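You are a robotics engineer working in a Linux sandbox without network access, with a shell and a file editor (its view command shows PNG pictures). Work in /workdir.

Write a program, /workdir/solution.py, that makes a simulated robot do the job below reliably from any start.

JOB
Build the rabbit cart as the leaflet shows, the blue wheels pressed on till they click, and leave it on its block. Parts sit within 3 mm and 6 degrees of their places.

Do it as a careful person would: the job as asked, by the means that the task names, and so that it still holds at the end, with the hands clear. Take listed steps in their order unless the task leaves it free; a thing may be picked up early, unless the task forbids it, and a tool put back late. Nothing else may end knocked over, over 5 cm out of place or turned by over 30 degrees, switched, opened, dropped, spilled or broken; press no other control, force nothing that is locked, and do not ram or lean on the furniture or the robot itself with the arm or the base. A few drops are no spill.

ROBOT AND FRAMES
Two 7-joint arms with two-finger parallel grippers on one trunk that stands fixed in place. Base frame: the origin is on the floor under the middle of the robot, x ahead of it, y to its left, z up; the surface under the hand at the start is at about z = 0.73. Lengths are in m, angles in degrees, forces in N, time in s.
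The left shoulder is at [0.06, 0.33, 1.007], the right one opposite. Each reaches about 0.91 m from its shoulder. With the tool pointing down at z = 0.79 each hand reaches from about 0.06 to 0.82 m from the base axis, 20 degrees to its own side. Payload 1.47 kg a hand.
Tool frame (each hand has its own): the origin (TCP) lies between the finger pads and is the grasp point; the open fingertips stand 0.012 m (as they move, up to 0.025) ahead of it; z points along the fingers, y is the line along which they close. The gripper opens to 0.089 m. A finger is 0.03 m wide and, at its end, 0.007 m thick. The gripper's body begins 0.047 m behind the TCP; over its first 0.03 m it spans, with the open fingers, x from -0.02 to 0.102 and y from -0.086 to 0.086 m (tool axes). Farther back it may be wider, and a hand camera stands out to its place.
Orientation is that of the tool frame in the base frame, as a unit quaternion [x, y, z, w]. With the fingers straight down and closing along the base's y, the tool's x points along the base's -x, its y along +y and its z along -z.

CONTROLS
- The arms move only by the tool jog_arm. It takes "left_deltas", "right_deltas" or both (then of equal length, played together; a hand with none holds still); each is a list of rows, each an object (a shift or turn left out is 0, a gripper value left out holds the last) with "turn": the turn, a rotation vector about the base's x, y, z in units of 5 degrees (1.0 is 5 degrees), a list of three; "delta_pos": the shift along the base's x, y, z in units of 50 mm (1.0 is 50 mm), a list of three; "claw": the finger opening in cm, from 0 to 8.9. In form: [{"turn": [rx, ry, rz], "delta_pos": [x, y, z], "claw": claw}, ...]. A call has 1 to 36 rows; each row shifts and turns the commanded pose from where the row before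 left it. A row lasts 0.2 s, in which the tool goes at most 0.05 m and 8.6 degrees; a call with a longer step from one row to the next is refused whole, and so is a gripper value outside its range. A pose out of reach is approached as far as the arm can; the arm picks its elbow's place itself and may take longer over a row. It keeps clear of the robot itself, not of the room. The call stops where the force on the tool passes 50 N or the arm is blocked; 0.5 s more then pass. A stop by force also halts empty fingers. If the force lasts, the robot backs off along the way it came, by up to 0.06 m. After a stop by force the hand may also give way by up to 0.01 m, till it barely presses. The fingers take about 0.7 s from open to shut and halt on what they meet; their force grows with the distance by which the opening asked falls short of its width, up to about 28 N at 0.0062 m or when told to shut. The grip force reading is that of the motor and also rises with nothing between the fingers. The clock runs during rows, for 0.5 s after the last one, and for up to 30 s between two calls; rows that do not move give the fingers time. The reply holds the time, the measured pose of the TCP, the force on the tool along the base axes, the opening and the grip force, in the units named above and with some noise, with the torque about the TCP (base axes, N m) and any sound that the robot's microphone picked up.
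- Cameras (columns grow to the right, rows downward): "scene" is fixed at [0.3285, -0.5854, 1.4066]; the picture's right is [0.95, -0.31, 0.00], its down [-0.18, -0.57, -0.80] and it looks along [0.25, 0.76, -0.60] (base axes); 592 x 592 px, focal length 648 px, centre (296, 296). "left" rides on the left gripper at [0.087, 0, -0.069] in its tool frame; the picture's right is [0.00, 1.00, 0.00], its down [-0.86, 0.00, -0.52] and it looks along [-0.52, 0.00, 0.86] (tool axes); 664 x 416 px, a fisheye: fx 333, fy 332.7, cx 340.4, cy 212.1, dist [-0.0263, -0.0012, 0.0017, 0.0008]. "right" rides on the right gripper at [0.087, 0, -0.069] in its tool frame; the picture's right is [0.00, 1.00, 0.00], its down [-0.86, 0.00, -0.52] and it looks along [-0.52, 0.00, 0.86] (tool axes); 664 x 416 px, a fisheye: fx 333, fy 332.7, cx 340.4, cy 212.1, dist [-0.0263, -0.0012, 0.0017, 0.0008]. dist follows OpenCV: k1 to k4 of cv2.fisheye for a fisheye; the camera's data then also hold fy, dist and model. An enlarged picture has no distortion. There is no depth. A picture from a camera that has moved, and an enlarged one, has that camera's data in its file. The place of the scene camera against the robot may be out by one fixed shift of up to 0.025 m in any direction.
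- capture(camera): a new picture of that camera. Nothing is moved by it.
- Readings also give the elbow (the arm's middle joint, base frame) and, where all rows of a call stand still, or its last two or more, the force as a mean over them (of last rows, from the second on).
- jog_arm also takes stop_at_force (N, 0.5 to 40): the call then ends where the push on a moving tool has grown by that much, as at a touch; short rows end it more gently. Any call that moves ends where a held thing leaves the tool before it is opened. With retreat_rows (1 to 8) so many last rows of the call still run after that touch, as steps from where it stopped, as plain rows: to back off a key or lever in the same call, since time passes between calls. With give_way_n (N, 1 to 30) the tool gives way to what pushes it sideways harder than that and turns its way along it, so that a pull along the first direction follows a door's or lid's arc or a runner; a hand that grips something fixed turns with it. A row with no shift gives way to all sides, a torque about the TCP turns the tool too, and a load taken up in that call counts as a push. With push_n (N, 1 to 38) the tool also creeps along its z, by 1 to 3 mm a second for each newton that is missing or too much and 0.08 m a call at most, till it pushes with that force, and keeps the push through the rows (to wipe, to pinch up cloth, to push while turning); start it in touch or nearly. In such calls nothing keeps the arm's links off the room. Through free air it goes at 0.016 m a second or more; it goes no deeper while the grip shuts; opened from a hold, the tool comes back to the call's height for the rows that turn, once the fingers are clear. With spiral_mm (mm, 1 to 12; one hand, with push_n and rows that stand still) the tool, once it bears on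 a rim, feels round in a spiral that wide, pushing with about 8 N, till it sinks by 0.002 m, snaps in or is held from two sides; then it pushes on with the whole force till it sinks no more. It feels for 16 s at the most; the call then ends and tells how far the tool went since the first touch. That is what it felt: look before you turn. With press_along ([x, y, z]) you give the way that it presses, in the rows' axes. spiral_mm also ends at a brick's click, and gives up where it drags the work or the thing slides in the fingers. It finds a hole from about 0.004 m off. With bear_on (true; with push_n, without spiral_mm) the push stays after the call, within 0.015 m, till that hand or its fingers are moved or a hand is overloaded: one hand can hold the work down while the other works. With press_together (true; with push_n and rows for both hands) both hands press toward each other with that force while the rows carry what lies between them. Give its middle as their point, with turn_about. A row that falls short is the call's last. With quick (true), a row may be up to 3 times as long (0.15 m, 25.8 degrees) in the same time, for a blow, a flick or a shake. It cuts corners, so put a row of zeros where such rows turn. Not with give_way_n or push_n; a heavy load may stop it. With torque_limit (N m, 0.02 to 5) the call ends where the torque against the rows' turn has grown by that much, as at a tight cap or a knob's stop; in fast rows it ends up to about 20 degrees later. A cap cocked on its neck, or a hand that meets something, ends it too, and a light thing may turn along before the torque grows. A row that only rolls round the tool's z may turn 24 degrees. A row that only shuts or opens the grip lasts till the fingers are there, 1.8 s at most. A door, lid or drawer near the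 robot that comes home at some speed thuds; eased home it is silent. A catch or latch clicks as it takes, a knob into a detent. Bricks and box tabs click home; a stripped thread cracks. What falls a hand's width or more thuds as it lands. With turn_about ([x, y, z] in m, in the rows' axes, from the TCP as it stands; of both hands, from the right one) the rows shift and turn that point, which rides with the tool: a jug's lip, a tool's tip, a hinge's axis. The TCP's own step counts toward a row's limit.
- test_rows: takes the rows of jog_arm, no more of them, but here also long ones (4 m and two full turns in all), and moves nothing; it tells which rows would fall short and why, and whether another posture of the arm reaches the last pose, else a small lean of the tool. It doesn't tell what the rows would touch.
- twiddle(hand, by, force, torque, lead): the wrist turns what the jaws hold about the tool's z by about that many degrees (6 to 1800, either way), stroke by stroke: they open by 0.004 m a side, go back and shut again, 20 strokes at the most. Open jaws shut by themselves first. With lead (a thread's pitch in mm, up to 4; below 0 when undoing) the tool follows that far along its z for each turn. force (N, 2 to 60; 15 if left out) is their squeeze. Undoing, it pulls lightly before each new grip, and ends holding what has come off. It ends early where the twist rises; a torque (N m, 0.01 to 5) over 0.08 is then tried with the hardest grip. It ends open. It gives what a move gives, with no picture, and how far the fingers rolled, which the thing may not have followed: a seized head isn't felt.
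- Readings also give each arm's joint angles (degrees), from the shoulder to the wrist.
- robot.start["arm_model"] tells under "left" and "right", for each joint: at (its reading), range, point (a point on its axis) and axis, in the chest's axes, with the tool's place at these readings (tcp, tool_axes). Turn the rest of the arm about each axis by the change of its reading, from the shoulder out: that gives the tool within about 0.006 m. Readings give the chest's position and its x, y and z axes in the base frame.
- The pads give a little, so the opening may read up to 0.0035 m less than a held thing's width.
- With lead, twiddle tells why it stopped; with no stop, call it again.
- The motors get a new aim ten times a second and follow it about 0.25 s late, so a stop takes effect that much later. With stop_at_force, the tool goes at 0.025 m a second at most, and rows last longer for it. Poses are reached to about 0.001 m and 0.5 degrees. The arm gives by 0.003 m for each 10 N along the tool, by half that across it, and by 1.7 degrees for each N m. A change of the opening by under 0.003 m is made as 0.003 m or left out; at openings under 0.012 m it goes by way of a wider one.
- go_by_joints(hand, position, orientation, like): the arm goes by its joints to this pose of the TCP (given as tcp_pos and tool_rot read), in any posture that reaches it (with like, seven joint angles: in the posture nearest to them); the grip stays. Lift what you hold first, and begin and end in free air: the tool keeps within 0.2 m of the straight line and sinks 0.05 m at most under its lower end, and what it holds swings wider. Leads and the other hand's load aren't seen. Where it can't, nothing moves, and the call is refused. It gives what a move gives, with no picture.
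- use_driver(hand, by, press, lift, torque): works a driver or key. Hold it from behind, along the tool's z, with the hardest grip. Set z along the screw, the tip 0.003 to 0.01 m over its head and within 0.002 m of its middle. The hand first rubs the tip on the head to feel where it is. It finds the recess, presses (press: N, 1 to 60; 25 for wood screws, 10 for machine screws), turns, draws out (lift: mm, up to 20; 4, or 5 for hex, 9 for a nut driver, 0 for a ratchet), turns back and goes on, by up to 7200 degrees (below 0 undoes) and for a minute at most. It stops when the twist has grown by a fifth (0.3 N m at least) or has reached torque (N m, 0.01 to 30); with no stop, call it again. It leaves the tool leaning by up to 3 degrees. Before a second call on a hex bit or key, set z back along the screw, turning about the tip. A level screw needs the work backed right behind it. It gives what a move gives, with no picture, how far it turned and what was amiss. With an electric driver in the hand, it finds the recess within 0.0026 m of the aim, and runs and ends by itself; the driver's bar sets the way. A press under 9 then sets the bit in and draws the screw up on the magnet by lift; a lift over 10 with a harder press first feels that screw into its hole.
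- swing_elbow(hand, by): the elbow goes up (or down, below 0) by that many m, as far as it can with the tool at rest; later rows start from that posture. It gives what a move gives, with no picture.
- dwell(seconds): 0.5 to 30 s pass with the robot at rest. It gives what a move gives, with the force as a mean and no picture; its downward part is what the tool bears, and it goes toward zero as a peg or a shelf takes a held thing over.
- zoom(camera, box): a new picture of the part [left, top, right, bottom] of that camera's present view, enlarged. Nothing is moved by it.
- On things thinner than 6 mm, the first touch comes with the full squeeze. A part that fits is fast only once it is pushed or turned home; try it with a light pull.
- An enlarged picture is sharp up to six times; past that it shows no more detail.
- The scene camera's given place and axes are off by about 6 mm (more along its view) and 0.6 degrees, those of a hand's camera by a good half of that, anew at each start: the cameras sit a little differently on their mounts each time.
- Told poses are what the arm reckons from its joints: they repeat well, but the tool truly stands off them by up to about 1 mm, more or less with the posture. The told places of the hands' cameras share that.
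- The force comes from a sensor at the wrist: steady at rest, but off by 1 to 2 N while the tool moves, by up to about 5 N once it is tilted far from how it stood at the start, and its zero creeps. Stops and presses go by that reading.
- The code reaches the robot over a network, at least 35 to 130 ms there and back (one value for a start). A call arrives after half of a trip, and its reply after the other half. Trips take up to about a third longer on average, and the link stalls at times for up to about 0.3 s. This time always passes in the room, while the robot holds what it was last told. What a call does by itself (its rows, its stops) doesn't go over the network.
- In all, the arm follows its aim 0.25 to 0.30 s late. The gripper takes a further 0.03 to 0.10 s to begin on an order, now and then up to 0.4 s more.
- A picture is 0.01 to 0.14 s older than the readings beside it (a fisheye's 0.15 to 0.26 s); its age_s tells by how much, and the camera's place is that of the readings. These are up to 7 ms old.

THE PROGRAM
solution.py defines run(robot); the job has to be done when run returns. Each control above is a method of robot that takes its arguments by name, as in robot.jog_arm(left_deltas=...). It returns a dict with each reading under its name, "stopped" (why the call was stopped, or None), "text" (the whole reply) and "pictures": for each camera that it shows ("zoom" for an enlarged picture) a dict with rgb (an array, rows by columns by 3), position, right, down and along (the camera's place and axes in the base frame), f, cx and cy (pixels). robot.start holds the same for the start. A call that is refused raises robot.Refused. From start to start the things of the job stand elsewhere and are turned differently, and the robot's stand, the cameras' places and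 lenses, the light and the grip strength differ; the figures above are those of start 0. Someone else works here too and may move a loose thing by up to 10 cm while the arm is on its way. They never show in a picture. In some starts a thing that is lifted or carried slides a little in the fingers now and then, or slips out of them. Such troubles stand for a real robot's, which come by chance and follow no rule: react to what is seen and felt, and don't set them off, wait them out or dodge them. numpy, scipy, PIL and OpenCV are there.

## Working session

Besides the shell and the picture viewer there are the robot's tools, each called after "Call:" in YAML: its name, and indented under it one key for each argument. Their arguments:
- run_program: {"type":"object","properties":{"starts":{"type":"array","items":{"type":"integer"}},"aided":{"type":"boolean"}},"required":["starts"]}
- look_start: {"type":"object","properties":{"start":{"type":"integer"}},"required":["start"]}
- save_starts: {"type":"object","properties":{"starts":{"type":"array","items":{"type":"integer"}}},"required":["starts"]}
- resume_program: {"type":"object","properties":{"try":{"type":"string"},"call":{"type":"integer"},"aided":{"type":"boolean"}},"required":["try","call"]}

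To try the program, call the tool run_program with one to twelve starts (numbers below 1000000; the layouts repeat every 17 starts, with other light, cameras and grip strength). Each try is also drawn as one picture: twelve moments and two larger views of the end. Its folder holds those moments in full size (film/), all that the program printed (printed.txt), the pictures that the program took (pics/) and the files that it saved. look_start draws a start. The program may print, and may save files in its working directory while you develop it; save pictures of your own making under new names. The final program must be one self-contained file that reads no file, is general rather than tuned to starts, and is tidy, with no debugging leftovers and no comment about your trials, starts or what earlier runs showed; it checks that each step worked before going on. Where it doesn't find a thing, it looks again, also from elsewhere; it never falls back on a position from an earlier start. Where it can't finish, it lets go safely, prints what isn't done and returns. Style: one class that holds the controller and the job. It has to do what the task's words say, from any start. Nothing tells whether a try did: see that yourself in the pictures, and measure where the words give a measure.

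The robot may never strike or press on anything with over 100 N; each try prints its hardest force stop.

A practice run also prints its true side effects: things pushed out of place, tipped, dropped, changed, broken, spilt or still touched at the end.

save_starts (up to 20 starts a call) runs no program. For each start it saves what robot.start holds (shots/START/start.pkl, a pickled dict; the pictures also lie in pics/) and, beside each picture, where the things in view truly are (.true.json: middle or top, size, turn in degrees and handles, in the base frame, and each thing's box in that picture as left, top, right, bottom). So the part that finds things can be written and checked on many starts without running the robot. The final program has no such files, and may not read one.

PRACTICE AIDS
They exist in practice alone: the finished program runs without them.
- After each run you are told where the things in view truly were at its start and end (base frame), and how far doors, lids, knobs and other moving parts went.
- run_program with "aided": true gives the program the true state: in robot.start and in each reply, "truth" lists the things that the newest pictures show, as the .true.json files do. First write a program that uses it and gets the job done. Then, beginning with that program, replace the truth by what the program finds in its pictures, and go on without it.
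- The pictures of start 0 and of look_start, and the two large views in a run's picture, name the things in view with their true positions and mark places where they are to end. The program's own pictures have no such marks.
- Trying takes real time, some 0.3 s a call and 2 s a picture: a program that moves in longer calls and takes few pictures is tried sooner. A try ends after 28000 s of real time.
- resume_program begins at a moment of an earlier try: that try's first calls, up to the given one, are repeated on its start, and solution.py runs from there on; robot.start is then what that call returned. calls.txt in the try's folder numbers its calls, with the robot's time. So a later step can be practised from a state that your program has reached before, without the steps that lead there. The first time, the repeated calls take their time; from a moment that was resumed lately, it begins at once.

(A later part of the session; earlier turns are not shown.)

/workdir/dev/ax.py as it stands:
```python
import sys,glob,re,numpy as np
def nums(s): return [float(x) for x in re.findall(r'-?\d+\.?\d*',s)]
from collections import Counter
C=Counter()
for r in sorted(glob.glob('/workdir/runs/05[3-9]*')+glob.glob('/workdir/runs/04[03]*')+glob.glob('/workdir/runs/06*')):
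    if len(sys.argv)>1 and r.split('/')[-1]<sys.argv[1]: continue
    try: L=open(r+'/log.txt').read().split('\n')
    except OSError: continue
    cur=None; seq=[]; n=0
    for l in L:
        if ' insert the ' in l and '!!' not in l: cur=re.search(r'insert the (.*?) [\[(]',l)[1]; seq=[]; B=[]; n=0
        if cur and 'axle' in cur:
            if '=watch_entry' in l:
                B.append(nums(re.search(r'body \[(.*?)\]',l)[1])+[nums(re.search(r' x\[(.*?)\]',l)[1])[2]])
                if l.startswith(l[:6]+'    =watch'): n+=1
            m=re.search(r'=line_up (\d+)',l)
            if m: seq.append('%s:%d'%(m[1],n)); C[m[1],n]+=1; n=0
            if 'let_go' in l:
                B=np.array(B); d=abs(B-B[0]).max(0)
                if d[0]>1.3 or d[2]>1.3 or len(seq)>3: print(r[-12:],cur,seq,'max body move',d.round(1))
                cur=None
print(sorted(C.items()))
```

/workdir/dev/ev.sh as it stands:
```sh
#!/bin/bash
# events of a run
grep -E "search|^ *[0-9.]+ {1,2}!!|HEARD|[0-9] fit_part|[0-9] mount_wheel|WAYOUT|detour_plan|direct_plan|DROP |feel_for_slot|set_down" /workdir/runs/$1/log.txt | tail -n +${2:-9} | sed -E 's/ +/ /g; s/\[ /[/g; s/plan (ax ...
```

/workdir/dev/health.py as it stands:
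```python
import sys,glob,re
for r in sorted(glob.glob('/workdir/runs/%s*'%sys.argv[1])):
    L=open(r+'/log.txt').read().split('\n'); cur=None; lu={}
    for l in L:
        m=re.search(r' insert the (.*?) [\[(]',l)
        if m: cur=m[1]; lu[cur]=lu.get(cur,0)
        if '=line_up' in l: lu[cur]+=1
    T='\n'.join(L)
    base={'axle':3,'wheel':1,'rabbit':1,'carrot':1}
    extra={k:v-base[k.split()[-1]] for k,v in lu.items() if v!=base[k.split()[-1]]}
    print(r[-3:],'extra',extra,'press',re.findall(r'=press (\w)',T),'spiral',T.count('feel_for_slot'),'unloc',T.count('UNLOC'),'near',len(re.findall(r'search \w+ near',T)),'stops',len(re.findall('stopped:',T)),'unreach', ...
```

Call:
run_program:
  starts: [192,193,194,195,196,197,198,199,200,201]

```text
start 192: the program ran to its end; ended at 458 s after 320 calls; force stops 0; side effects: none; picture: runs/060_start192/film.png
truly, at the start (base frame, m): red wheel axle middle [0.51, 0.205, 0.775], turned 90.0 degrees; wooden carrot middle [0.6, -0.24, 0.787], turned -90.0 degrees; red wheel axle middle [0.51, 0.06, 0.775], turned 90.0 degrees; wooden carrot middle [0.675, -0.24, 0.787], turned -90.0 degrees; rabbit driver middle [0.511, -0.195, 0.796], turned -90.0 degrees; blue wheel middle [0.51, -0.061, 0.775], turned -64.0 degrees; blue wheel middle [0.51, -0.126, 0.775], turned -64.0 degrees; cart body middle [0.66, 0.0, 0.798], turned -90.0 degrees; cart board middle [0.615, 0.0, 0.757], turned -90.0 degrees
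truly, at the end (base frame, m): red wheel axle middle [0.616, 0.002, 0.78], turned -33.0 degrees; wooden carrot middle [0.6, -0.24, 0.787], turned -90.0 degrees; red wheel axle middle [0.706, 0.002, 0.78], turned -42.0 degrees; wooden carrot middle [0.675, -0.24, 0.787], turned -90.0 degrees; rabbit driver middle [0.631, 0.001, 0.846], turned -90.0 degrees; blue wheel middle [0.705, -0.044, 0.78], turned 180.0 degrees; blue wheel middle [0.616, -0.044, 0.78], turned 0.0 degrees; cart body middle [0.66, 0.001, 0.798], turned -90.0 degrees; cart board middle [0.615, 0.0, 0.757], turned -90.0 degrees
Mishap: the rabbit slipped out of the fingers.
The rabbit cart is built.
clock 458.1 cpu 93 wall 1151 looks 78 MB 359

start 193: the program ran to its end; ended at 553 s after 375 calls; force stops 0; side effects: none; picture: runs/060_start193/film.png
truly, at the start (base frame, m): red wheel axle middle [0.61, 0.205, 0.775], turned 90.0 degrees; wooden carrot middle [0.7, -0.24, 0.787], turned -90.0 degrees; red wheel axle middle [0.61, 0.06, 0.775], turned 90.0 degrees; wooden carrot middle [0.775, -0.24, 0.787], turned -90.0 degrees; rabbit driver middle [0.611, -0.195, 0.796], turned -90.0 degrees; blue wheel middle [0.61, -0.061, 0.775], turned -64.0 degrees; blue wheel middle [0.61, -0.126, 0.775], turned -64.0 degrees
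truly, at the end (base frame, m): red wheel axle middle [0.714, 0.001, 0.78], turned -6.0 degrees; wooden carrot middle [0.7, -0.24, 0.787], turned -90.0 degrees; red wheel axle middle [0.804, 0.002, 0.78], turned 0.0 degrees; wooden carrot middle [0.775, -0.24, 0.787], turned -90.0 degrees; rabbit driver middle [0.73, 0.0, 0.846], turned -90.0 degrees; blue wheel middle [0.805, -0.044, 0.78], turned 0.0 degrees; blue wheel middle [0.714, -0.045, 0.78], turned 0.0 degrees; cart body middle [0.759, 0.0, 0.798], turned -90.0 degrees; cart board middle [0.715, 0.0, 0.757], turned -90.0 degrees
Mishap: the rabbit slipped out of the fingers.
The rabbit cart is built.
clock 552.8 cpu 110 wall 1245 looks 69 MB 352

start 194: the program ran to its end; ended at 386 s after 266 calls; force stops 0; side effects: none; picture: runs/060_start194/film.png
truly, at the start (base frame, m): red wheel axle middle [0.51, 0.155, 0.775], turned 90.0 degrees; wooden carrot middle [0.6, -0.29, 0.787], turned -90.0 degrees; red wheel axle middle [0.51, 0.01, 0.775], turned 90.0 degrees; wooden carrot middle [0.675, -0.29, 0.787], turned -90.0 degrees; rabbit driver middle [0.511, -0.245, 0.796], turned -90.0 degrees; blue wheel middle [0.51, -0.111, 0.775], turned -64.0 degrees; blue wheel middle [0.51, -0.176, 0.775], turned -64.0 degrees; cart body middle [0.66, -0.05, 0.798], turned -90.0 degrees; cart board middle [0.615, -0.05, 0.757], turned -90.0 degrees
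truly, at the end (base frame, m): red wheel axle middle [0.615, -0.049, 0.78], turned -11.0 degrees; wooden carrot middle [0.6, -0.29, 0.787], turned -90.0 degrees; red wheel axle middle [0.704, -0.048, 0.78], turned -14.0 degrees; wooden carrot middle [0.675, -0.29, 0.787], turned -90.0 degrees; rabbit driver middle [0.63, -0.051, 0.846], turned -90.0 degrees; blue wheel middle [0.705, -0.094, 0.78], turned -179.0 degrees; blue wheel middle [0.615, -0.095, 0.78], turned 0.0 degrees; cart body middle [0.66, -0.05, 0.798], turned -89.0 degrees; cart board middle [0.615, -0.05, 0.757], turned -90.0 degrees
The rabbit cart is built.
clock 386.3 cpu 81 wall 1019 looks 61 MB 306

start 195: the program ran to its end; ended at 545 s after 360 calls; force stops 0; side effects: none; picture: runs/060_start195/film.png
truly, at the start (base frame, m): red wheel axle middle [0.41, 0.155, 0.775], turned 90.0 degrees; wooden carrot middle [0.5, -0.29, 0.787], turned -90.0 degrees; red wheel axle middle [0.41, 0.01, 0.775], turned 90.0 degrees; wooden carrot middle [0.575, -0.29, 0.787], turned -90.0 degrees; rabbit driver middle [0.411, -0.245, 0.796], turned -90.0 degrees; blue wheel middle [0.41, -0.111, 0.775], turned -64.0 degrees; blue wheel middle [0.41, -0.176, 0.775], turned -64.0 degrees; cart body middle [0.56, -0.05, 0.798], turned -90.0 degrees; cart board middle [0.515, -0.05, 0.757], turned -90.0 degrees
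truly, at the end (base frame, m): red wheel axle middle [0.515, -0.048, 0.78], turned -33.0 degrees; wooden carrot middle [0.5, -0.29, 0.787], turned -90.0 degrees; red wheel axle middle [0.605, -0.048, 0.78], turned -30.0 degrees; wooden carrot middle [0.575, -0.29, 0.787], turned -90.0 degrees; rabbit driver middle [0.531, -0.05, 0.846], turned -90.0 degrees; blue wheel middle [0.605, -0.094, 0.78], turned -180.0 degrees; blue wheel middle [0.515, -0.094, 0.78], turned 180.0 degrees; cart body middle [0.56, -0.05, 0.798], turned -90.0 degrees; cart board middle [0.515, -0.05, 0.757], turned -90.0 degrees
Mishap: the rabbit slipped out of the fingers.
The rabbit cart is built.
clock 544.9 cpu 114 wall 1314 looks 75 MB 346

start 196: the program ran to its end; ended at 531 s after 344 calls; force stops 0; side effects: none; picture: runs/060_start196/film.png
truly, at the start (base frame, m): red wheel axle middle [0.41, 0.205, 0.775], turned 90.0 degrees; wooden carrot middle [0.5, -0.24, 0.787], turned -90.0 degrees; red wheel axle middle [0.41, 0.06, 0.775], turned 90.0 degrees; wooden carrot middle [0.575, -0.24, 0.787], turned -90.0 degrees; rabbit driver middle [0.411, -0.195, 0.796], turned -90.0 degrees; blue wheel middle [0.41, -0.061, 0.775], turned -64.0 degrees; blue wheel middle [0.41, -0.126, 0.775], turned -64.0 degrees; cart body middle [0.56, 0.0, 0.798], turned -90.0 degrees; cart board middle [0.515, 0.0, 0.757], turned -90.0 degrees
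truly, at the end (base frame, m): red wheel axle middle [0.513, 0.001, 0.78], turned -1.0 degrees; wooden carrot middle [0.5, -0.24, 0.787], turned -90.0 degrees; red wheel axle middle [0.603, 0.002, 0.78], turned -1.0 degrees; wooden carrot middle [0.575, -0.24, 0.787], turned -90.0 degrees; rabbit driver middle [0.529, 0.001, 0.846], turned -89.0 degrees; blue wheel middle [0.604, -0.044, 0.78], turned 1.0 degrees; blue wheel middle [0.513, -0.045, 0.78], turned 5.0 degrees; cart body middle [0.558, 0.001, 0.798], turned -90.0 degrees; cart board middle [0.515, 0.0, 0.757], turned -90.0 degrees
Mishap: the rabbit slipped out of the fingers.
The rabbit cart is built.
clock 531.0 cpu 94 wall 1289 looks 76 MB 356

start 197: the program ran to its end; ended at 559 s after 359 calls; force stops 0; side effects: none; picture: runs/060_start197/film.png
truly, at the start (base frame, m): red wheel axle middle [0.41, 0.105, 0.775], turned 90.0 degrees; wooden carrot middle [0.5, -0.34, 0.787], turned -90.0 degrees; red wheel axle middle [0.41, -0.04, 0.775], turned 90.0 degrees; wooden carrot middle [0.575, -0.34, 0.787], turned -90.0 degrees; rabbit driver middle [0.411, -0.295, 0.796], turned -90.0 degrees; blue wheel middle [0.41, -0.161, 0.775], turned -64.0 degrees; blue wheel middle [0.41, -0.226, 0.775], turned -64.0 degrees; cart body middle [0.56, -0.1, 0.798], turned -90.0 degrees; cart board middle [0.515, -0.1, 0.757], turned -90.0 degrees
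truly, at the end (base frame, m): red wheel axle middle [0.514, -0.099, 0.78], turned -12.0 degrees; wooden carrot middle [0.5, -0.34, 0.787], turned -90.0 degrees; red wheel axle middle [0.604, -0.098, 0.78], turned -10.0 degrees; wooden carrot middle [0.575, -0.34, 0.787], turned -90.0 degrees; rabbit driver middle [0.53, -0.099, 0.846], turned -90.0 degrees; blue wheel middle [0.605, -0.144, 0.78], turned 1.0 degrees; blue wheel middle [0.514, -0.145, 0.78], turned 0.0 degrees; cart body middle [0.559, -0.1, 0.798], turned -90.0 degrees; cart board middle [0.515, -0.1, 0.757], turned -90.0 degrees; cart leaflet middle [0.839, 0.002, 0.863], turned -80.0 degrees
Mishap: the rabbit slipped out of the fingers.
The rabbit cart is built.
clock 558.9 cpu 113 wall 1308 looks 72 MB 350

start 198: the program ran to its end; ended at 535 s after 368 calls; force stops 0; side effects: none; picture: runs/060_start198/film.png
truly, at the start (base frame, m): red wheel axle middle [0.41, 0.155, 0.775], turned 90.0 degrees; wooden carrot middle [0.5, -0.29, 0.787], turned -90.0 degrees; red wheel axle middle [0.41, 0.01, 0.775], turned 90.0 degrees; wooden carrot middle [0.575, -0.29, 0.787], turned -90.0 degrees; rabbit driver middle [0.411, -0.245, 0.796], turned -90.0 degrees; blue wheel middle [0.41, -0.111, 0.775], turned -64.0 degrees; blue wheel middle [0.41, -0.176, 0.775], turned -64.0 degrees; cart body middle [0.56, -0.05, 0.798], turned -90.0 degrees; cart board middle [0.515, -0.05, 0.757], turned -90.0 degrees
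truly, at the end (base frame, m): red wheel axle middle [0.514, -0.049, 0.78], turned -18.0 degrees; wooden carrot middle [0.5, -0.29, 0.787], turned -90.0 degrees; red wheel axle middle [0.604, -0.048, 0.78], turned -6.0 degrees; wooden carrot middle [0.575, -0.29, 0.787], turned -90.0 degrees; rabbit driver middle [0.53, -0.05, 0.846], turned -89.0 degrees; blue wheel middle [0.606, -0.094, 0.78], turned 2.0 degrees; blue wheel middle [0.515, -0.095, 0.78], turned 1.0 degrees; cart body middle [0.559, -0.05, 0.798], turned -89.0 degrees; cart board middle [0.515, -0.05, 0.757], turned -90.0 degrees
Mishap: the rabbit slipped out of the fingers.
The rabbit cart is built.
clock 534.9 cpu 115 wall 1288 looks 74 MB 353

start 199: the program ran to its end; ended at 489 s after 319 calls; force stops 0; side effects: none; picture: runs/060_start199/film.png
truly, at the start (base frame, m): red wheel axle middle [0.51, 0.255, 0.775], turned 90.0 degrees; wooden carrot middle [0.6, -0.19, 0.787], turned -90.0 degrees; red wheel axle middle [0.51, 0.11, 0.775], turned 90.0 degrees; wooden carrot middle [0.675, -0.19, 0.787], turned -90.0 degrees; rabbit driver middle [0.511, -0.145, 0.796], turned -90.0 degrees; blue wheel middle [0.51, -0.011, 0.775], turned -64.0 degrees; blue wheel middle [0.51, -0.076, 0.775], turned -64.0 degrees; cart body middle [0.66, 0.05, 0.798], turned -90.0 degrees; cart board middle [0.615, 0.05, 0.757], turned -90.0 degrees
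truly, at the end (base frame, m): red wheel axle middle [0.614, 0.051, 0.78], turned -17.0 degrees; wooden carrot middle [0.6, -0.19, 0.787], turned -90.0 degrees; red wheel axle middle [0.705, 0.052, 0.78], turned -177.0 degrees; wooden carrot middle [0.675, -0.19, 0.787], turned -90.0 degrees; rabbit driver middle [0.631, 0.05, 0.846], turned -89.0 degrees; blue wheel middle [0.705, 0.006, 0.78], turned -179.0 degrees; blue wheel middle [0.615, 0.005, 0.78], turned 1.0 degrees; cart body middle [0.66, 0.05, 0.798], turned -89.0 degrees; cart board middle [0.615, 0.05, 0.757], turned -90.0 degrees; cart leaflet middle [0.926, 0.132, 0.863], turned -97.0 degrees
Mishap: the rabbit slipped out of the fingers.
The rabbit cart is built.
clock 489.1 cpu 95 wall 1251 looks 80 MB 354

start 200: the program ran to its end; ended at 480 s after 310 calls; force stops 0; side effects: none; picture: runs/060_start200/film.png
truly, at the start (base frame, m): red wheel axle middle [0.46, 0.205, 0.775], turned 90.0 degrees; wooden carrot middle [0.55, -0.24, 0.787], turned -90.0 degrees; red wheel axle middle [0.46, 0.06, 0.775], turned 90.0 degrees; wooden carrot middle [0.625, -0.24, 0.787], turned -90.0 degrees; rabbit driver middle [0.461, -0.195, 0.796], turned -90.0 degrees; blue wheel middle [0.46, -0.061, 0.775], turned -64.0 degrees; blue wheel middle [0.46, -0.126, 0.775], turned -64.0 degrees; cart body middle [0.61, 0.0, 0.798], turned -90.0 degrees; cart board middle [0.565, 0.0, 0.757], turned -90.0 degrees
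truly, at the end (base frame, m): red wheel axle middle [0.564, 0.002, 0.78], turned -21.0 degrees; wooden carrot middle [0.55, -0.24, 0.787], turned -90.0 degrees; red wheel axle middle [0.654, 0.002, 0.78], turned -13.0 degrees; wooden carrot middle [0.625, -0.24, 0.787], turned -90.0 degrees; rabbit driver middle [0.58, 0.0, 0.846], turned -90.0 degrees; blue wheel middle [0.654, -0.044, 0.78], turned 180.0 degrees; blue wheel middle [0.564, -0.044, 0.78], turned 180.0 degrees; cart body middle [0.609, 0.001, 0.798], turned -90.0 degrees; cart board middle [0.565, 0.0, 0.757], turned -90.0 degrees
Mishap: the rabbit slipped out of the fingers.
The rabbit cart is built.
clock 480.1 cpu 86 wall 1165 looks 67 MB 347

start 201: the program ran to its end; ended at 407 s after 274 calls; force stops 0; side effects: none; picture: runs/060_start201/film.png
truly, at the start (base frame, m): red wheel axle middle [0.46, 0.155, 0.775], turned 90.0 degrees; wooden carrot middle [0.55, -0.29, 0.787], turned -90.0 degrees; red wheel axle middle [0.46, 0.01, 0.775], turned 90.0 degrees; wooden carrot middle [0.625, -0.29, 0.787], turned -90.0 degrees; rabbit driver middle [0.461, -0.245, 0.796], turned -90.0 degrees; blue wheel middle [0.46, -0.111, 0.775], turned -64.0 degrees; blue wheel middle [0.46, -0.176, 0.775], turned -64.0 degrees; cart body middle [0.61, -0.05, 0.798], turned -90.0 degrees; cart board middle [0.565, -0.05, 0.757], turned -90.0 degrees
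truly, at the end (base frame, m): red wheel axle middle [0.565, -0.049, 0.78], turned -31.0 degrees; wooden carrot middle [0.55, -0.29, 0.787], turned -90.0 degrees; red wheel axle middle [0.655, -0.048, 0.78], turned -22.0 degrees; wooden carrot middle [0.625, -0.29, 0.787], turned -90.0 degrees; rabbit driver middle [0.581, -0.05, 0.846], turned -90.0 degrees; blue wheel middle [0.656, -0.094, 0.78], turned 0.0 degrees; blue wheel middle [0.565, -0.095, 0.78], turned 1.0 degrees; cart body middle [0.61, -0.05, 0.798], turned -89.0 degrees; cart board middle [0.565, -0.05, 0.757], turned -90.0 degrees
The rabbit cart is built.
clock 406.6 cpu 84 wall 1061 looks 63 MB 304
```

```bash
cd /workdir && for s in 192 193 194 195 196 197 198 199 200 201; do echo "== $s"; dev/ev.sh 060_start$s | awk '/fit_part the rabbit/{f=1} f' | grep -E "DROP|search|detour|!! fit|set_down|feel_for|WAYOUT" | cut -c1-120; done; python dev/ax.py 060; python dev/health.py 060
```

```text
== 192
 346.7 DROP rabbit 9 17
 352.8 !! fit_part the rabbit slipped out of the fingers
 382.3 search rabbit rabbit [-39.8 -93.4 -0.1] z[-0.1 0. 57.3] x[57.3 -0.6 0.1]
== 193
 366.7 DROP rabbit 6 17
 372.9 !! fit_part the rabbit slipped out of the fingers
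 403.3 search rabbit rabbit [-54.4 -110. 3.5] z[-2. 57. 4.9] x[57. 2.5 -5.5]
 403.3 =detour_plan right plan rabbit (9, 1, 220) cost 10.6 pad [-15.1 -52.7 56.3] tool [-71.9 -40.5 35.8] (h150 l-20,-3
 452.5 set_down [20. -83.8 6.7](h90 l-130,0)
== 194
 333.9 DROP rabbit 3 7
 343.6 search rabbit near rabbit [14.4 -0.5 80.2] z[-0.2 0.7 57.3] x[57.3 1.2 0.2]
 355.2 feel_for_slot the rabbit
== 195
 342.3 DROP rabbit 4 17
 348.6 !! fit_part the rabbit slipped out of the fingers
 378.9 search rabbit rabbit [-73.2 -146.7 8.5] z[-1.4 57.3 0.6] x[56.3 1.5 -10.8]
 378.9 =detour_plan right plan rabbit (9, 1, 220) cost 9.3 pad [-20.1 -52.7 52.7] tool [-89. -74.5 30.8] (h152 l-24,-33)
 430.5 set_down [20. -83.8 6.7](h90 l-130,0)
 496.6 feel_for_slot the rabbit
== 196
 354.0 DROP rabbit 12 17
 361.1 !! fit_part the rabbit slipped out of the fingers
 391.4 search rabbit rabbit [-3.5 -54.9 44.4] z[38. -34. -26.1] x[-19.4 17.5 -51. ]
 442.4 feel_for_slot the rabbit
== 197
 356.1 DROP rabbit 3 7
 363.0 !! fit_part the rabbit slipped out of the fingers
 393.6 search rabbit rabbit [-56.5 -119.6 6.6] z[-3.7 57.2 0.9] x[56.6 3.8 -7.9]
 393.6 =detour_plan right plan rabbit (9, -1, 140) cost 9.9 pad [16.1 52.7 55.2] tool [-75.1 -48.6 33.1] (h-26 l-22,-37)
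 450.3 set_down [43.8 -120. 6.7](h-180 l-0,-130)
 518.2 feel_for_slot the rabbit
== 198
 345.4 DROP rabbit 5 17
 351.6 !! fit_part the rabbit slipped out of the fingers
 381.6 search rabbit rabbit [-55.1 -119.6 6.6] z[-6.7 56.9 1.4] x[56.4 6.8 -7.5]
 381.6 =detour_plan right plan rabbit (9, -1, 140) cost 9.2 pad [20.1 52.7 52.7] tool [-78.7 -49.7 29. ] (h-23 l-20,-38)
 430.1 set_down [43.8 -120. 6.7](h-180 l-0,-130)
 495.5 feel_for_slot the rabbit
== 199
 370.5 DROP rabbit 12 17
 377.3 !! fit_part the rabbit slipped out of the fingers
 413.1 search rabbit rabbit [-28.4 -40.2 19.8] z[-56.1 -1. 11.5] x[11.5 0.1 56.1]
 453.8 feel_for_slot the rabbit
== 200
 352.8 DROP rabbit 9 17
 359.1 !! fit_part the rabbit slipped out of the fingers
 391.8 search rabbit rabbit [-42.9 -91. -0. ] z[0. -0. 57.3] x[57.3 -0.2 -0. ]
 440.1 feel_for_slot the rabbit
== 201
 352.1 DROP rabbit 3 7
 362.3 search rabbit near rabbit [14.3 -0.7 81.5] z[-1.9 0.6 57.3] x[57.3 1. 1.9]
060_start193 rear axle ['92:1', '80:1', '22:0'] max body move [1.8 0.3 1.  0.7]
[(('22', 0), 10), (('22', 1), 7), (('22', 2), 3), (('80', 0), 7), (('80', 1), 13), (('92', 1), 18), (('92', 2), 2)]
192 extra {'front blue wheel': 2} press ['T', 'T'] spiral 0 unloc 0 near 0 stops 2 unreach 0 body 45.6  0.5 -0.2
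193 extra {} press ['T', 'T'] spiral 0 unloc 0 near 0 stops 0 unreach 5 body 44.4  0.3 -0.2
194 extra {} press ['T', 'T'] spiral 1 unloc 0 near 1 stops 1 unreach 0 body 44.8 -0.1 -0.2
195 extra {'rabbit': 1} press ['T', 'T'] spiral 2 unloc 0 near 0 stops 4 unreach 0 body 45.3 -0.  -0.3
196 extra {} press ['T', 'T', 'F'] spiral 1 unloc 0 near 0 stops 2 unreach 0 body 43.5  0.4 -0.2
197 extra {} press ['T', 'T'] spiral 1 unloc 0 near 0 stops 2 unreach 0 body 44.6  0.4 -0.2
198 extra {} press ['T', 'T'] spiral 1 unloc 0 near 0 stops 2 unreach 0 body 44.6  0.2 -0.2
199 extra {'front blue wheel': 2} press ['T', 'T'] spiral 1 unloc 0 near 0 stops 4 unreach 0 body 45.   0.1 -0.2
200 extra {} press ['T', 'T'] spiral 1 unloc 0 near 0 stops 2 unreach 0 body 44.4  0.5 -0.2
201 extra {} press ['T', 'T'] spiral 0 unloc 0 near 1 stops 0 unreach 0 body 45.5  0.  -0.2
```

```bash
cd /workdir; cat mk.sh; ./mk.sh; wc solution.py; cat solution.py | head -400
```

```text
#!/bin/bash
# mk.sh          -> final solution.py ; mk.sh dev [extra.py] -> with logging wrapper
cd /workdir
cat src/*.py > solution.py
if [ "$1" = dev ]; then cat dev/wrap.py $2 >> solution.py; fi
python -c "import solution" && rm -f log.txt
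 1677 10520 87254 solution.py
"""Builds the rabbit cart: two axles, two blue wheels, the rabbit and two carrots.

All poses are 4 x 4 matrices in the board's frame (origin in the middle of the mat, z up).
Things are modelled as coloured convex pieces. A hand's camera is located by the mat's grid, and
a thing by fitting its outline to the colour edges in the pictures.
"""
from collections import Counter
from contextlib import suppress
from functools import lru_cache
from itertools import product, takewhile
from types import SimpleNamespace as Record

import cv2
import numpy as np
from scipy.linalg import block_diag
from scipy.ndimage import gaussian_filter, map_coordinates
from scipy.spatial import ConvexHull, cKDTree
from scipy.spatial.transform import Rotation

MM = 0.001
X, Y, Z = np.eye(3)
HANDS = ("left", "right")


# ---------------------------------------------------------------- poses

def turn(axis, degrees):
    return Rotation.from_rotvec(np.radians(degrees) * np.asarray(axis, float)).as_matrix()


def frame(rotation=np.eye(3), origin=(0, 0, 0)):
    pose = np.eye(4)
    pose[:3, :3], pose[:3, 3] = rotation, origin
    return pose


def shifted(pose, by):
    return frame(pose[:3, :3], pose[:3, 3] + by)


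def turned(pose, rotation, about):
    return frame(rotation @ pose[:3, :3], about + rotation @ (pose[:3, 3] - about))


def inverse(pose):
    return frame(pose[:3, :3].T, -pose[:3, :3].T @ pose[:3, 3])


def mapped(pose, points):
    return np.asarray(points) @ pose[:3, :3].T + pose[:3, 3]


def unit(vectors):
    return vectors / (np.linalg.norm(vectors, axis=-1, keepdims=True) + 1e-12)


def turn_between(start, end):
    """The rotation vector, in degrees, that takes one pose's axes to the other's."""
    return np.degrees(Rotation.from_matrix(end[:3, :3] @ start[:3, :3].T).as_rotvec())


def angle_between(a, b):
    return np.degrees(np.arctan2(np.linalg.norm(np.cross(a, b)), np.dot(a, b)))


def swing(a, b):
    """The smallest rotation that takes direction a to direction b."""
    return turn(unit(np.cross(a, b)), angle_between(a, b))


def tool_axes(heading, lean):
    """Fingers down with the camera toward `heading`, then leaning so that the camera comes on top."""
    return turn(Z, heading) @ turn(X, 180) @ turn(Y, lean)


# ---------------------------------------------------------------- shapes (sizes in mm)

def piece(colour, corners):
    corners = np.array(corners, float) * MM
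    hull = ConvexHull(corners)
    centre = (corners.min(0) + corners.max(0)) / 2
    return Record(colour=colour, corners=corners[hull.vertices], centre=centre,
                  radius=np.linalg.norm(corners - centre, axis=1).max(),
                  planes=np.unique(hull.equations.round(7), axis=0),
                  triangles=corners[hull.simplices], normals=hull.equations[:, :3])


def box(colour, xs, ys, zs):
    return piece(colour, [(x, y, z) for x in xs for y in ys for z in zs])


def oval(u, v, long, short=None, lean=0):
    t = np.linspace(0, 2 * np.pi, 32, endpoint=False)
    rim = np.c_[long * np.cos(t), (short or long) * np.sin(t)]
    return rim @ turn(Z, lean)[:2, :2].T + (u, v)


def lathe(colour, profile, x=0, y=0):
    """A round piece along z, from (z, radius) pairs."""
    return piece(colour, [(u, v, z) for z, radius in profile for u, v in oval(x, y, radius)])


def plate(colour, outline, ys):
    """An (x, z) outline drawn out along y."""
    return piece(colour, [(x, y, z) for x, z in outline for y in ys])


def depth_inside(part, points):
    """How far each point lies inside a piece; below 0 outside it."""
    return -(points @ part.planes[:, :3].T + part.planes[:, 3]).max(-1)


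def shape(pieces, spacing=2.5):
    """A thing's pieces, with points spread evenly over its outer skin."""
    random = np.random.default_rng(0)
    points, normals, colours = [], [], []
    for part in pieces:
        a, b, c = part.triangles.transpose(1, 0, 2)
        ends = np.cumsum(np.linalg.norm(np.cross(b - a, c - a), axis=1) / 2 / (spacing * MM) ** 2)
        index = np.searchsorted(ends, np.arange(0.5, ends[-1]))
        skin = np.einsum("nk,nkd->nd", random.dirichlet([1, 1, 1], len(index)), part.triangles[index])
        bare = np.ones(len(index), bool)
        for other in pieces:
            bare &= depth_inside(other, skin + 0.06 * MM * part.normals[index]) < 0
        points.append(skin[bare])
        normals.append(part.normals[index][bare])
        colours += [part.colour] * bare.sum()
    hull = piece("grey", np.vstack([part.corners for part in pieces]) / MM)
    return Record(pieces=pieces, skin=np.vstack(points), normals=np.vstack(normals),
                  colours=np.array(colours), hull=hull, corners=hull.corners, centre=hull.centre)


def wheel_pieces(colour):
    """A wheel about z, its cap toward -z."""
    return [lathe(colour, [(-6, 25.3), (-5.3, 26), (5.3, 26), (6, 25.3)]),
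            lathe("grey", [(-6.1, 7), (-5, 7)])]


def rabbit_pieces():
    """The rabbit in the x-z plane, its nose toward -x and the foot of its tab at the origin."""
    outlines = [[(-8.4, 0), (8.4, 0), (11.1, 3.3), (11.1, 22), (-11.1, 22), (-11.1, 3.3)],
                np.vstack([oval(-21.1, 24.2, 4.3), oval(12, 24.2, 4.3)]),
                np.maximum(oval(4.3, 38.4, 22.3, 19.5), (-50, 20)), oval(26.8, 31.2, 6.2),
                oval(-16.6, 56.2, 14.7, 11.3, 10), oval(-14, 77, 15.9, 5, 93.5), oval(-4.4, 75.5, 17.3, 5.7, 68)]
    layers = [("grey", (-2.5, -2.4)), ("card", (-2.4, 2.4)), ("grey", (2.4, 2.5))]
    return ([plate(colour, outline, ys) for outline in outlines for colour, ys in layers]
            + [plate("red", oval(-4.1, 77.4, 10.4, 2.2, 68), (side * 2.4, side * 2.6)) for side in (-1, 1)])


def body_pieces():
    """The body above the middle of its block, its slot toward -x; z counts from the mat."""
    wall = [(side * x, z) for side in (-1, 1) for x, z in [(62.2, 19.8), (72, 45.3), (72, 77)]]
    pieces = [plate("card", [(x, min(max(z, 34), 69.9)) for x, z in wall], (-33, 33)),
              box("green", (-67, 67), (-32.4, 32.4), (69, 70.05)),
              box("dark", (-41.1, -18.9), (-2.6, 2.6), (69, 70.1))]
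    for side in (-1, 1):
        pieces += [plate("card", wall, (side * 32.4, side * 37.35)),
                   box("card", (side * 67, side * 72), (-33, 33), (60, 77)),
                   box("yellow", (-66, 66), (side * 37, side * 37.55), (65.1, 70.7)),
                   lathe("dark", [(69, 8.25), (70.1, 8.25)], 38, side * 15)]
        pieces += [plate("dark", oval(x, 31, 4.2), (side * 37, side * 37.4)) for x in (-45, 45)]
    return pieces


def finger_reach(width):
    """How far the fingertips stand ahead of the TCP at an opening, both in mm."""
    return np.sqrt(55 ** 2 - (width / 2 - 9) ** 2) - 30.3


def finger_pieces(width):
    """The fingers as they look at an opening: pads, plates and backings, in the tool's frame."""
    def rounded(half_width, front, radius, length):
        corner = [(half_width - radius, 0), (half_width - 0.3 * radius, 0.3 * radius),
                  (half_width, radius), (half_width, length)]
        return [(side * x, front - back) for side in (-1, 1) for x, back in corner]

    tip = finger_reach(width)
    layers = [(rounded(14.2, tip - 1, 3, 37), 0, 1.8), (rounded(16.6, tip, 4, 41), 1.8, 6.9),
              (rounded(9, tip - 12.1, 0, 33), 6, 13.7)]
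    return [plate("dark", outline, (side * (width / 2 + inner), side * (width / 2 + outer)))
            for side in (-1, 1) for outline, inner, outer in layers]


@lru_cache(maxsize=None)
def hand_pieces(width):
    """The room that the gripper takes up, in the tool's frame: four pieces of fingers, then the rest."""
    tip, half = finger_reach(width), width / 2
    finger = [(15.2, tip + 0.4), (16.6, tip - 4), (16.6, tip - 41)]
    links = [(half + 2, tip - 38), (half + 16, tip - 38), (half + 50, tip - 62), (half + 46, tip - 82), (10, -70)]
    return ([plate("grey", [(end * x, z) for end in (-1, 1) for x, z in finger], (side * half, side * (half + 7)))
             for side in (-1, 1)]
            + [box("grey", (-9, 9), (side * half, side * (half + 13.7)), (tip - 12, tip - 45)) for side in (-1, 1)]
            + [piece("grey", [(x, side * y, z) for x in (-14, 14) for y, z in links]) for side in (-1, 1)]
            + [plate("grey", [(-19, -46), (27, -46), (-38, -150), (38, -150)], (-53, 53)),
               box("grey", (-57, -25), (-22, 22), (-118, -81)),
               plate("grey", [(70, -76), (97, -59), (113, -86), (86, -102)], (-15, 15)),
               plate("grey", [(30, -130), (30, -116), (88, -98), (80, -86)], (-7, 7)),
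               lathe("grey", [(-150, 53), (-180, 53), (-240, 115), (-290, 115)])])


WHEEL_HOLDER = shape([box("grey", (-21, 21), (-12, 12), (0, 8))])
SHAPES = {
    "board": shape([box("mat", (-160, 160), (-280, 280), (-0.5, 0)),
                    box("card", (-160, 160), (-280, 280), (-20, -0.5))], 50),
    "leaflet": shape([plate("print", [(180, -20), (185, -20), (370, 260), (375, 260)], (-320, 320))], 12),
    "body": shape(body_pieces()),
    "axle": shape(wheel_pieces("red") + [lathe("bright", [(5, 3.95), (91.6, 3.95), (94.2, 2.3)])]),
    "wheel": shape(wheel_pieces("blue") + [lathe("dark", [(5, 4.1), (6.05, 4.1)])]),
    "rabbit": shape(rabbit_pieces()),
    "carrot": shape([lathe("orange", [(0, 1), (8, 7.5), (46.4, 9.15), (52.2, 6.9)]),
                     lathe("green", [(52.2, 2.5), (70.2, 6.5), (74.1, 4)])]),
    "body holder": shape([box("card", (-28, 28), (-32, 32), (20, 34)), box("card", (-28, 28), (-37, 37), (0, 20))]),
    "axle holder": shape(WHEEL_HOLDER.pieces + [box("grey", (-10, 10), (-70, -63), (0, 29))]),
    "wheel holder": WHEEL_HOLDER,
    "rabbit holder": shape([box("grey", (-11, 11), (-9, 9), (0, 14))]),
    "carrot holder": shape([box("grey", (-14.5, 14.5), (-14.5, 14.5), (0, 20))]),
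}
MARKS = {"body": "green", "axle": "red", "wheel": "blue", "carrot": "orange", "rabbit": "grey"}


def thing(kind, pose):
    return Record(kind=kind, pieces=SHAPES[kind].pieces, pose=pose)


def middle(item):
    return mapped(item.pose, SHAPES[item.kind].centre)


def ground(points):
    """The height of the mat, or of the table beside it, under points."""
    return np.where((abs(points[..., :2]) < (0.163, 0.283)).all(-1), 0, -0.02)


def depth_in(things, points):
    """How far each point lies inside any of the things; below 0 outside them all."""
    depth = np.full(len(points), -1.0)
    for item in things:
        local, hull = mapped(inverse(item.pose), points), SHAPES[item.kind].hull
        near = np.flatnonzero(((local > hull.corners.min(0) - MM) & (local < hull.corners.max(0) + MM)).all(1))
        depth[near] = np.max([depth[near]] + [depth_inside(part, local[near]) for part in item.pieces], axis=0)
    return depth


def touches(pieces, pose, points, margin):
    """Whether any of the points comes within `margin` of the pieces at a pose."""
    def close(corners, points):
        return points[((points > corners.min(0) - margin) & (points < corners.max(0) + margin)).all(1)]

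    local = mapped(inverse(pose), close(mapped(pose, np.vstack([part.corners for part in pieces])), points))
    return any((depth_inside(part, close(part.corners, local)) > -margin).any() for part in pieces)


# ---------------------------------------------------------------- pictures

TINTS = {"mat": (-0.33, -0.13), "green": (-0.45, -0.62), "red": (1.1, 0.0), "orange": (0.62, -0.9),
         "blue": (-0.55, 0.52), "card": (0.18, -0.42), "yellow": (0.2, -1.35), "grey": (0.0, -0.05)}
COLOURS = [*TINTS, "dark", "bright"]


def make_view(picture, camera, cast):
    """A picture with a likeness map for each colour, and one of wide brown areas such as the floor.

    The mat's own tint tells the colour cast. Warm pixels whose red is overexposed are redder than they show.
    The rabbit is as grey as the table, but brighter: "dull" is above 0 on the table and below 0 on white.
    """
    rgb = cv2.GaussianBlur(picture["rgb"].astype(np.float32), (0, 0), 0.8)
    light = np.log(rgb + 8)
    tint = np.dstack([light[..., 0] - light[..., 1], light[..., 2] - light[..., 1]])
    sparse = tint[::4, ::4].reshape(-1, 2) - TINTS["mat"]
    for radius in (0.16, 0.12, 0.08):
        near = np.linalg.norm(sparse - cast, axis=1) < radius
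        if near.mean() > 0.02:
            cast = np.median(sparse[near], axis=0)
    tint = (tint - np.float32(cast)) * np.clip((rgb.max(2, keepdims=True) - 12) / 24, 0, 1)
    tint[(rgb[..., 0] > 252) & (tint[..., 0] > 0.25), 0] += 0.2
    nearness = {name: (0.004 + ((tint - np.float32(value)) ** 2).sum(2)) ** -3 for name, value in TINTS.items()}
    total = sum(nearness.values())
    likeness = {name: value / total for name, value in nearness.items()}
    shine = light.max(2)
    table = np.median((shine + 0.25 * likeness["mat"])[likeness["mat"] + likeness["grey"] > 0.5])
    likeness["dull"] = likeness["grey"] * np.clip((table + 0.22 - shine) / 0.25, -3, 1)
    likeness["dark"], likeness["bright"] = 4 - shine, shine - 4.5
    floor = cv2.morphologyEx(likeness["card"], cv2.MORPH_OPEN, np.ones((25, 25), np.uint8))
    return Record(rgb=rgb, likeness=likeness, floor=floor, cast=cast, camera=camera, f=picture["f"], hands=[],
                  middle=np.array([picture["cx"], picture["cy"]]) - 0.5, size=np.array(rgb.shape[1::-1]))


def camera_of(picture):
    u, _, v = np.linalg.svd(np.column_stack([picture["right"], picture["down"], picture["along"]]))
    return frame(u @ v, picture["position"])


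def project(view, points):
    """Pixels and depths of points."""
    local = mapped(inverse(view.camera), points)
    depth = np.maximum(local[..., 2], 1e-4)
    return view.middle + view.f * local[..., :2] / depth[..., None], depth


def rays(view, pixels):
    flat = (np.asarray(pixels) - view.middle) / view.f
    return unit(np.concatenate([flat, np.ones_like(flat[..., :1])], -1)) @ view.camera[:3, :3].T


def in_picture(view, pixels, margin=0):
    return ((pixels >= margin) & (pixels <= view.size - 1 - margin)).all(-1)


def sample(image, pixels):
    return map_coordinates(image, [pixels[..., 1], pixels[..., 0]], order=1, mode="nearest")


def first_hits(view, pixels, things):
    """Distance, colour and index of the thing that each pixel shows first."""
    directions = rays(view, pixels)
    distance = np.full(len(pixels), np.inf)
    colour, owner = np.full(len(pixels), "grey", "U6"), np.full(len(pixels), -1)
    for number, item in enumerate(things):
        eye = mapped(inverse(item.pose), view.camera[:3, 3])
        local = directions @ item.pose[:3, :3]
        for part in item.pieces:
            to_centre = part.centre - eye
            near = np.flatnonzero(to_centre @ to_centre - (local @ to_centre) ** 2 < part.radius ** 2)
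            slope = local[near] @ part.planes[:, :3].T + 1e-12
            crossing = -(part.planes[:, :3] @ eye + part.planes[:, 3]) / slope
            enter = np.where(slope < 0, crossing, -np.inf).max(1)
            leave = np.where(slope > 0, crossing, np.inf).min(1)
            hit = (enter > 0.02) & (enter < leave) & (enter < distance[near])
            distance[near[hit]], colour[near[hit]], owner[near[hit]] = enter[hit], part.colour, number
    return distance, colour, owner


def outline(view, item, others):
    """Points of a thing's outline that show as colour edges, with the colours on both sides."""
    eye = view.camera[:3, 3]
    points, tangents, inner = [np.zeros((0, 3))], [np.zeros((0, 3))], []
    for part in item.pieces:
        corners = mapped(item.pose, part.corners)
        local = (corners - eye) @ swing(Z, mapped(item.pose, part.centre) - eye)
        if local[:, 2].min() < 0.01:
            continue
        rim = corners[cv2.convexHull(np.float32(local[:, :2] / local[:, 2:]), returnPoints=False)[:, 0]]
        sides = np.roll(rim, -1, axis=0) - rim
        lengths = np.linalg.norm(np.cross(sides, unit(rim + sides / 2 - eye)), axis=1)
        ends = np.cumsum(lengths)
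        spacing = max(3 * local[:, 2].mean() / view.f, MM)
        along = np.arange(spacing / 2, ends[-1], spacing)
        k = np.searchsorted(ends, along)
        points.append(rim[k] + sides[k] * (1 - (ends[k] - along) / lengths[k])[:, None])
        tangents.append(unit(sides[k]))
        inner += [part.colour] * len(k)
    points, inner = np.vstack(points), np.array(inner, "U6")
    pixels, _ = project(view, points)
    outward = unit(project(view, points + 0.1 * MM * np.vstack(tangents))[0] - pixels)[:, ::-1] * (1, -1)
    keep = in_picture(view, pixels, 6)
    points, outward, inner, pixels = points[keep], outward[keep], inner[keep], pixels[keep]
    things = [item] + others + view.hands
    _, shown, owner = first_hits(view, pixels - 2.5 * outward, things)
    beyond, outer, _ = first_hits(view, pixels + 2.5 * outward, things)
    outer[np.isinf(beyond) & (sample(view.floor, pixels + 4 * outward) > 0.5)] = "card"
    _, _, rim_owner = first_hits(view, pixels - 0.2 * outward, things)
    distance = np.linalg.norm(points - eye, axis=1)
    keep = (shown == inner) & (owner == 0) & (rim_owner == 0) & (beyond > distance - 4 * MM)
    face = keep & (inner == "grey") & ((outer == "card") | np.isinf(beyond))
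    if sample(view.likeness["dull"], pixels - 4 * outward)[face].sum() < 0:
        outer[face] = "dull"
    keep &= outer != inner
    return points[keep], outward[keep], inner[keep], outer[keep]


def peak(values, index):
    """Where between its neighbours each row's greatest value lies."""
    row = np.arange(len(values))
    before, top, after = (values[row, np.clip(index + k, 0, values.shape[1] - 1)] for k in (-1, 0, 1))
    return index + np.clip(0.5 * (after - before) / np.maximum(2 * top - before - after, 1e-9), -0.5, 0.5)


def sightings(view, points, pixels, across):
    """For points seen on lines through `pixels`: the planes through the camera that they lie in."""
    normals = unit(np.cross(rays(view, pixels), rays(view, pixels + across[:, ::-1] * (1, -1))))
    pixel = project(view, points)[1] / view.f
    return np.c_[points, normals, normals @ view.camera[:3, 3], 0.4 * pixel + 0.03 * MM]


def edge_sightings(view, item, others, reach):
    """Looks up to `reach` across a thing's outline for its edges; also counts the places tried."""
    points, outward, inner, outer = outline(view, item, others)
    if not len(points):
        return np.zeros((0, 8)), 0
    pixels, depth = project(view, points)
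    span = np.clip(reach * view.f / depth, 2.5, 70)[:, None]
    steps = np.arange(-int(span.max()) - 4, int(span.max()) + 5)
    line = pixels[:, None] + steps[:, None] * outward[:, None]
    contrast = np.zeros(line.shape[:2])
    for name, likeness in view.likeness.items():
        for side, sign in ((inner == name, 0.5), (outer == name, -0.5)):
            contrast[side] += sign * sample(likeness, line[side])
    score = sum(np.roll(contrast, k, 1) - np.roll(contrast, -k, 1) for k in (1, 2, 3)) / 3
    score *= (abs(steps) <= span) * (1 - 0.3 * abs(steps) / span)
    best = score.argmax(1)
```

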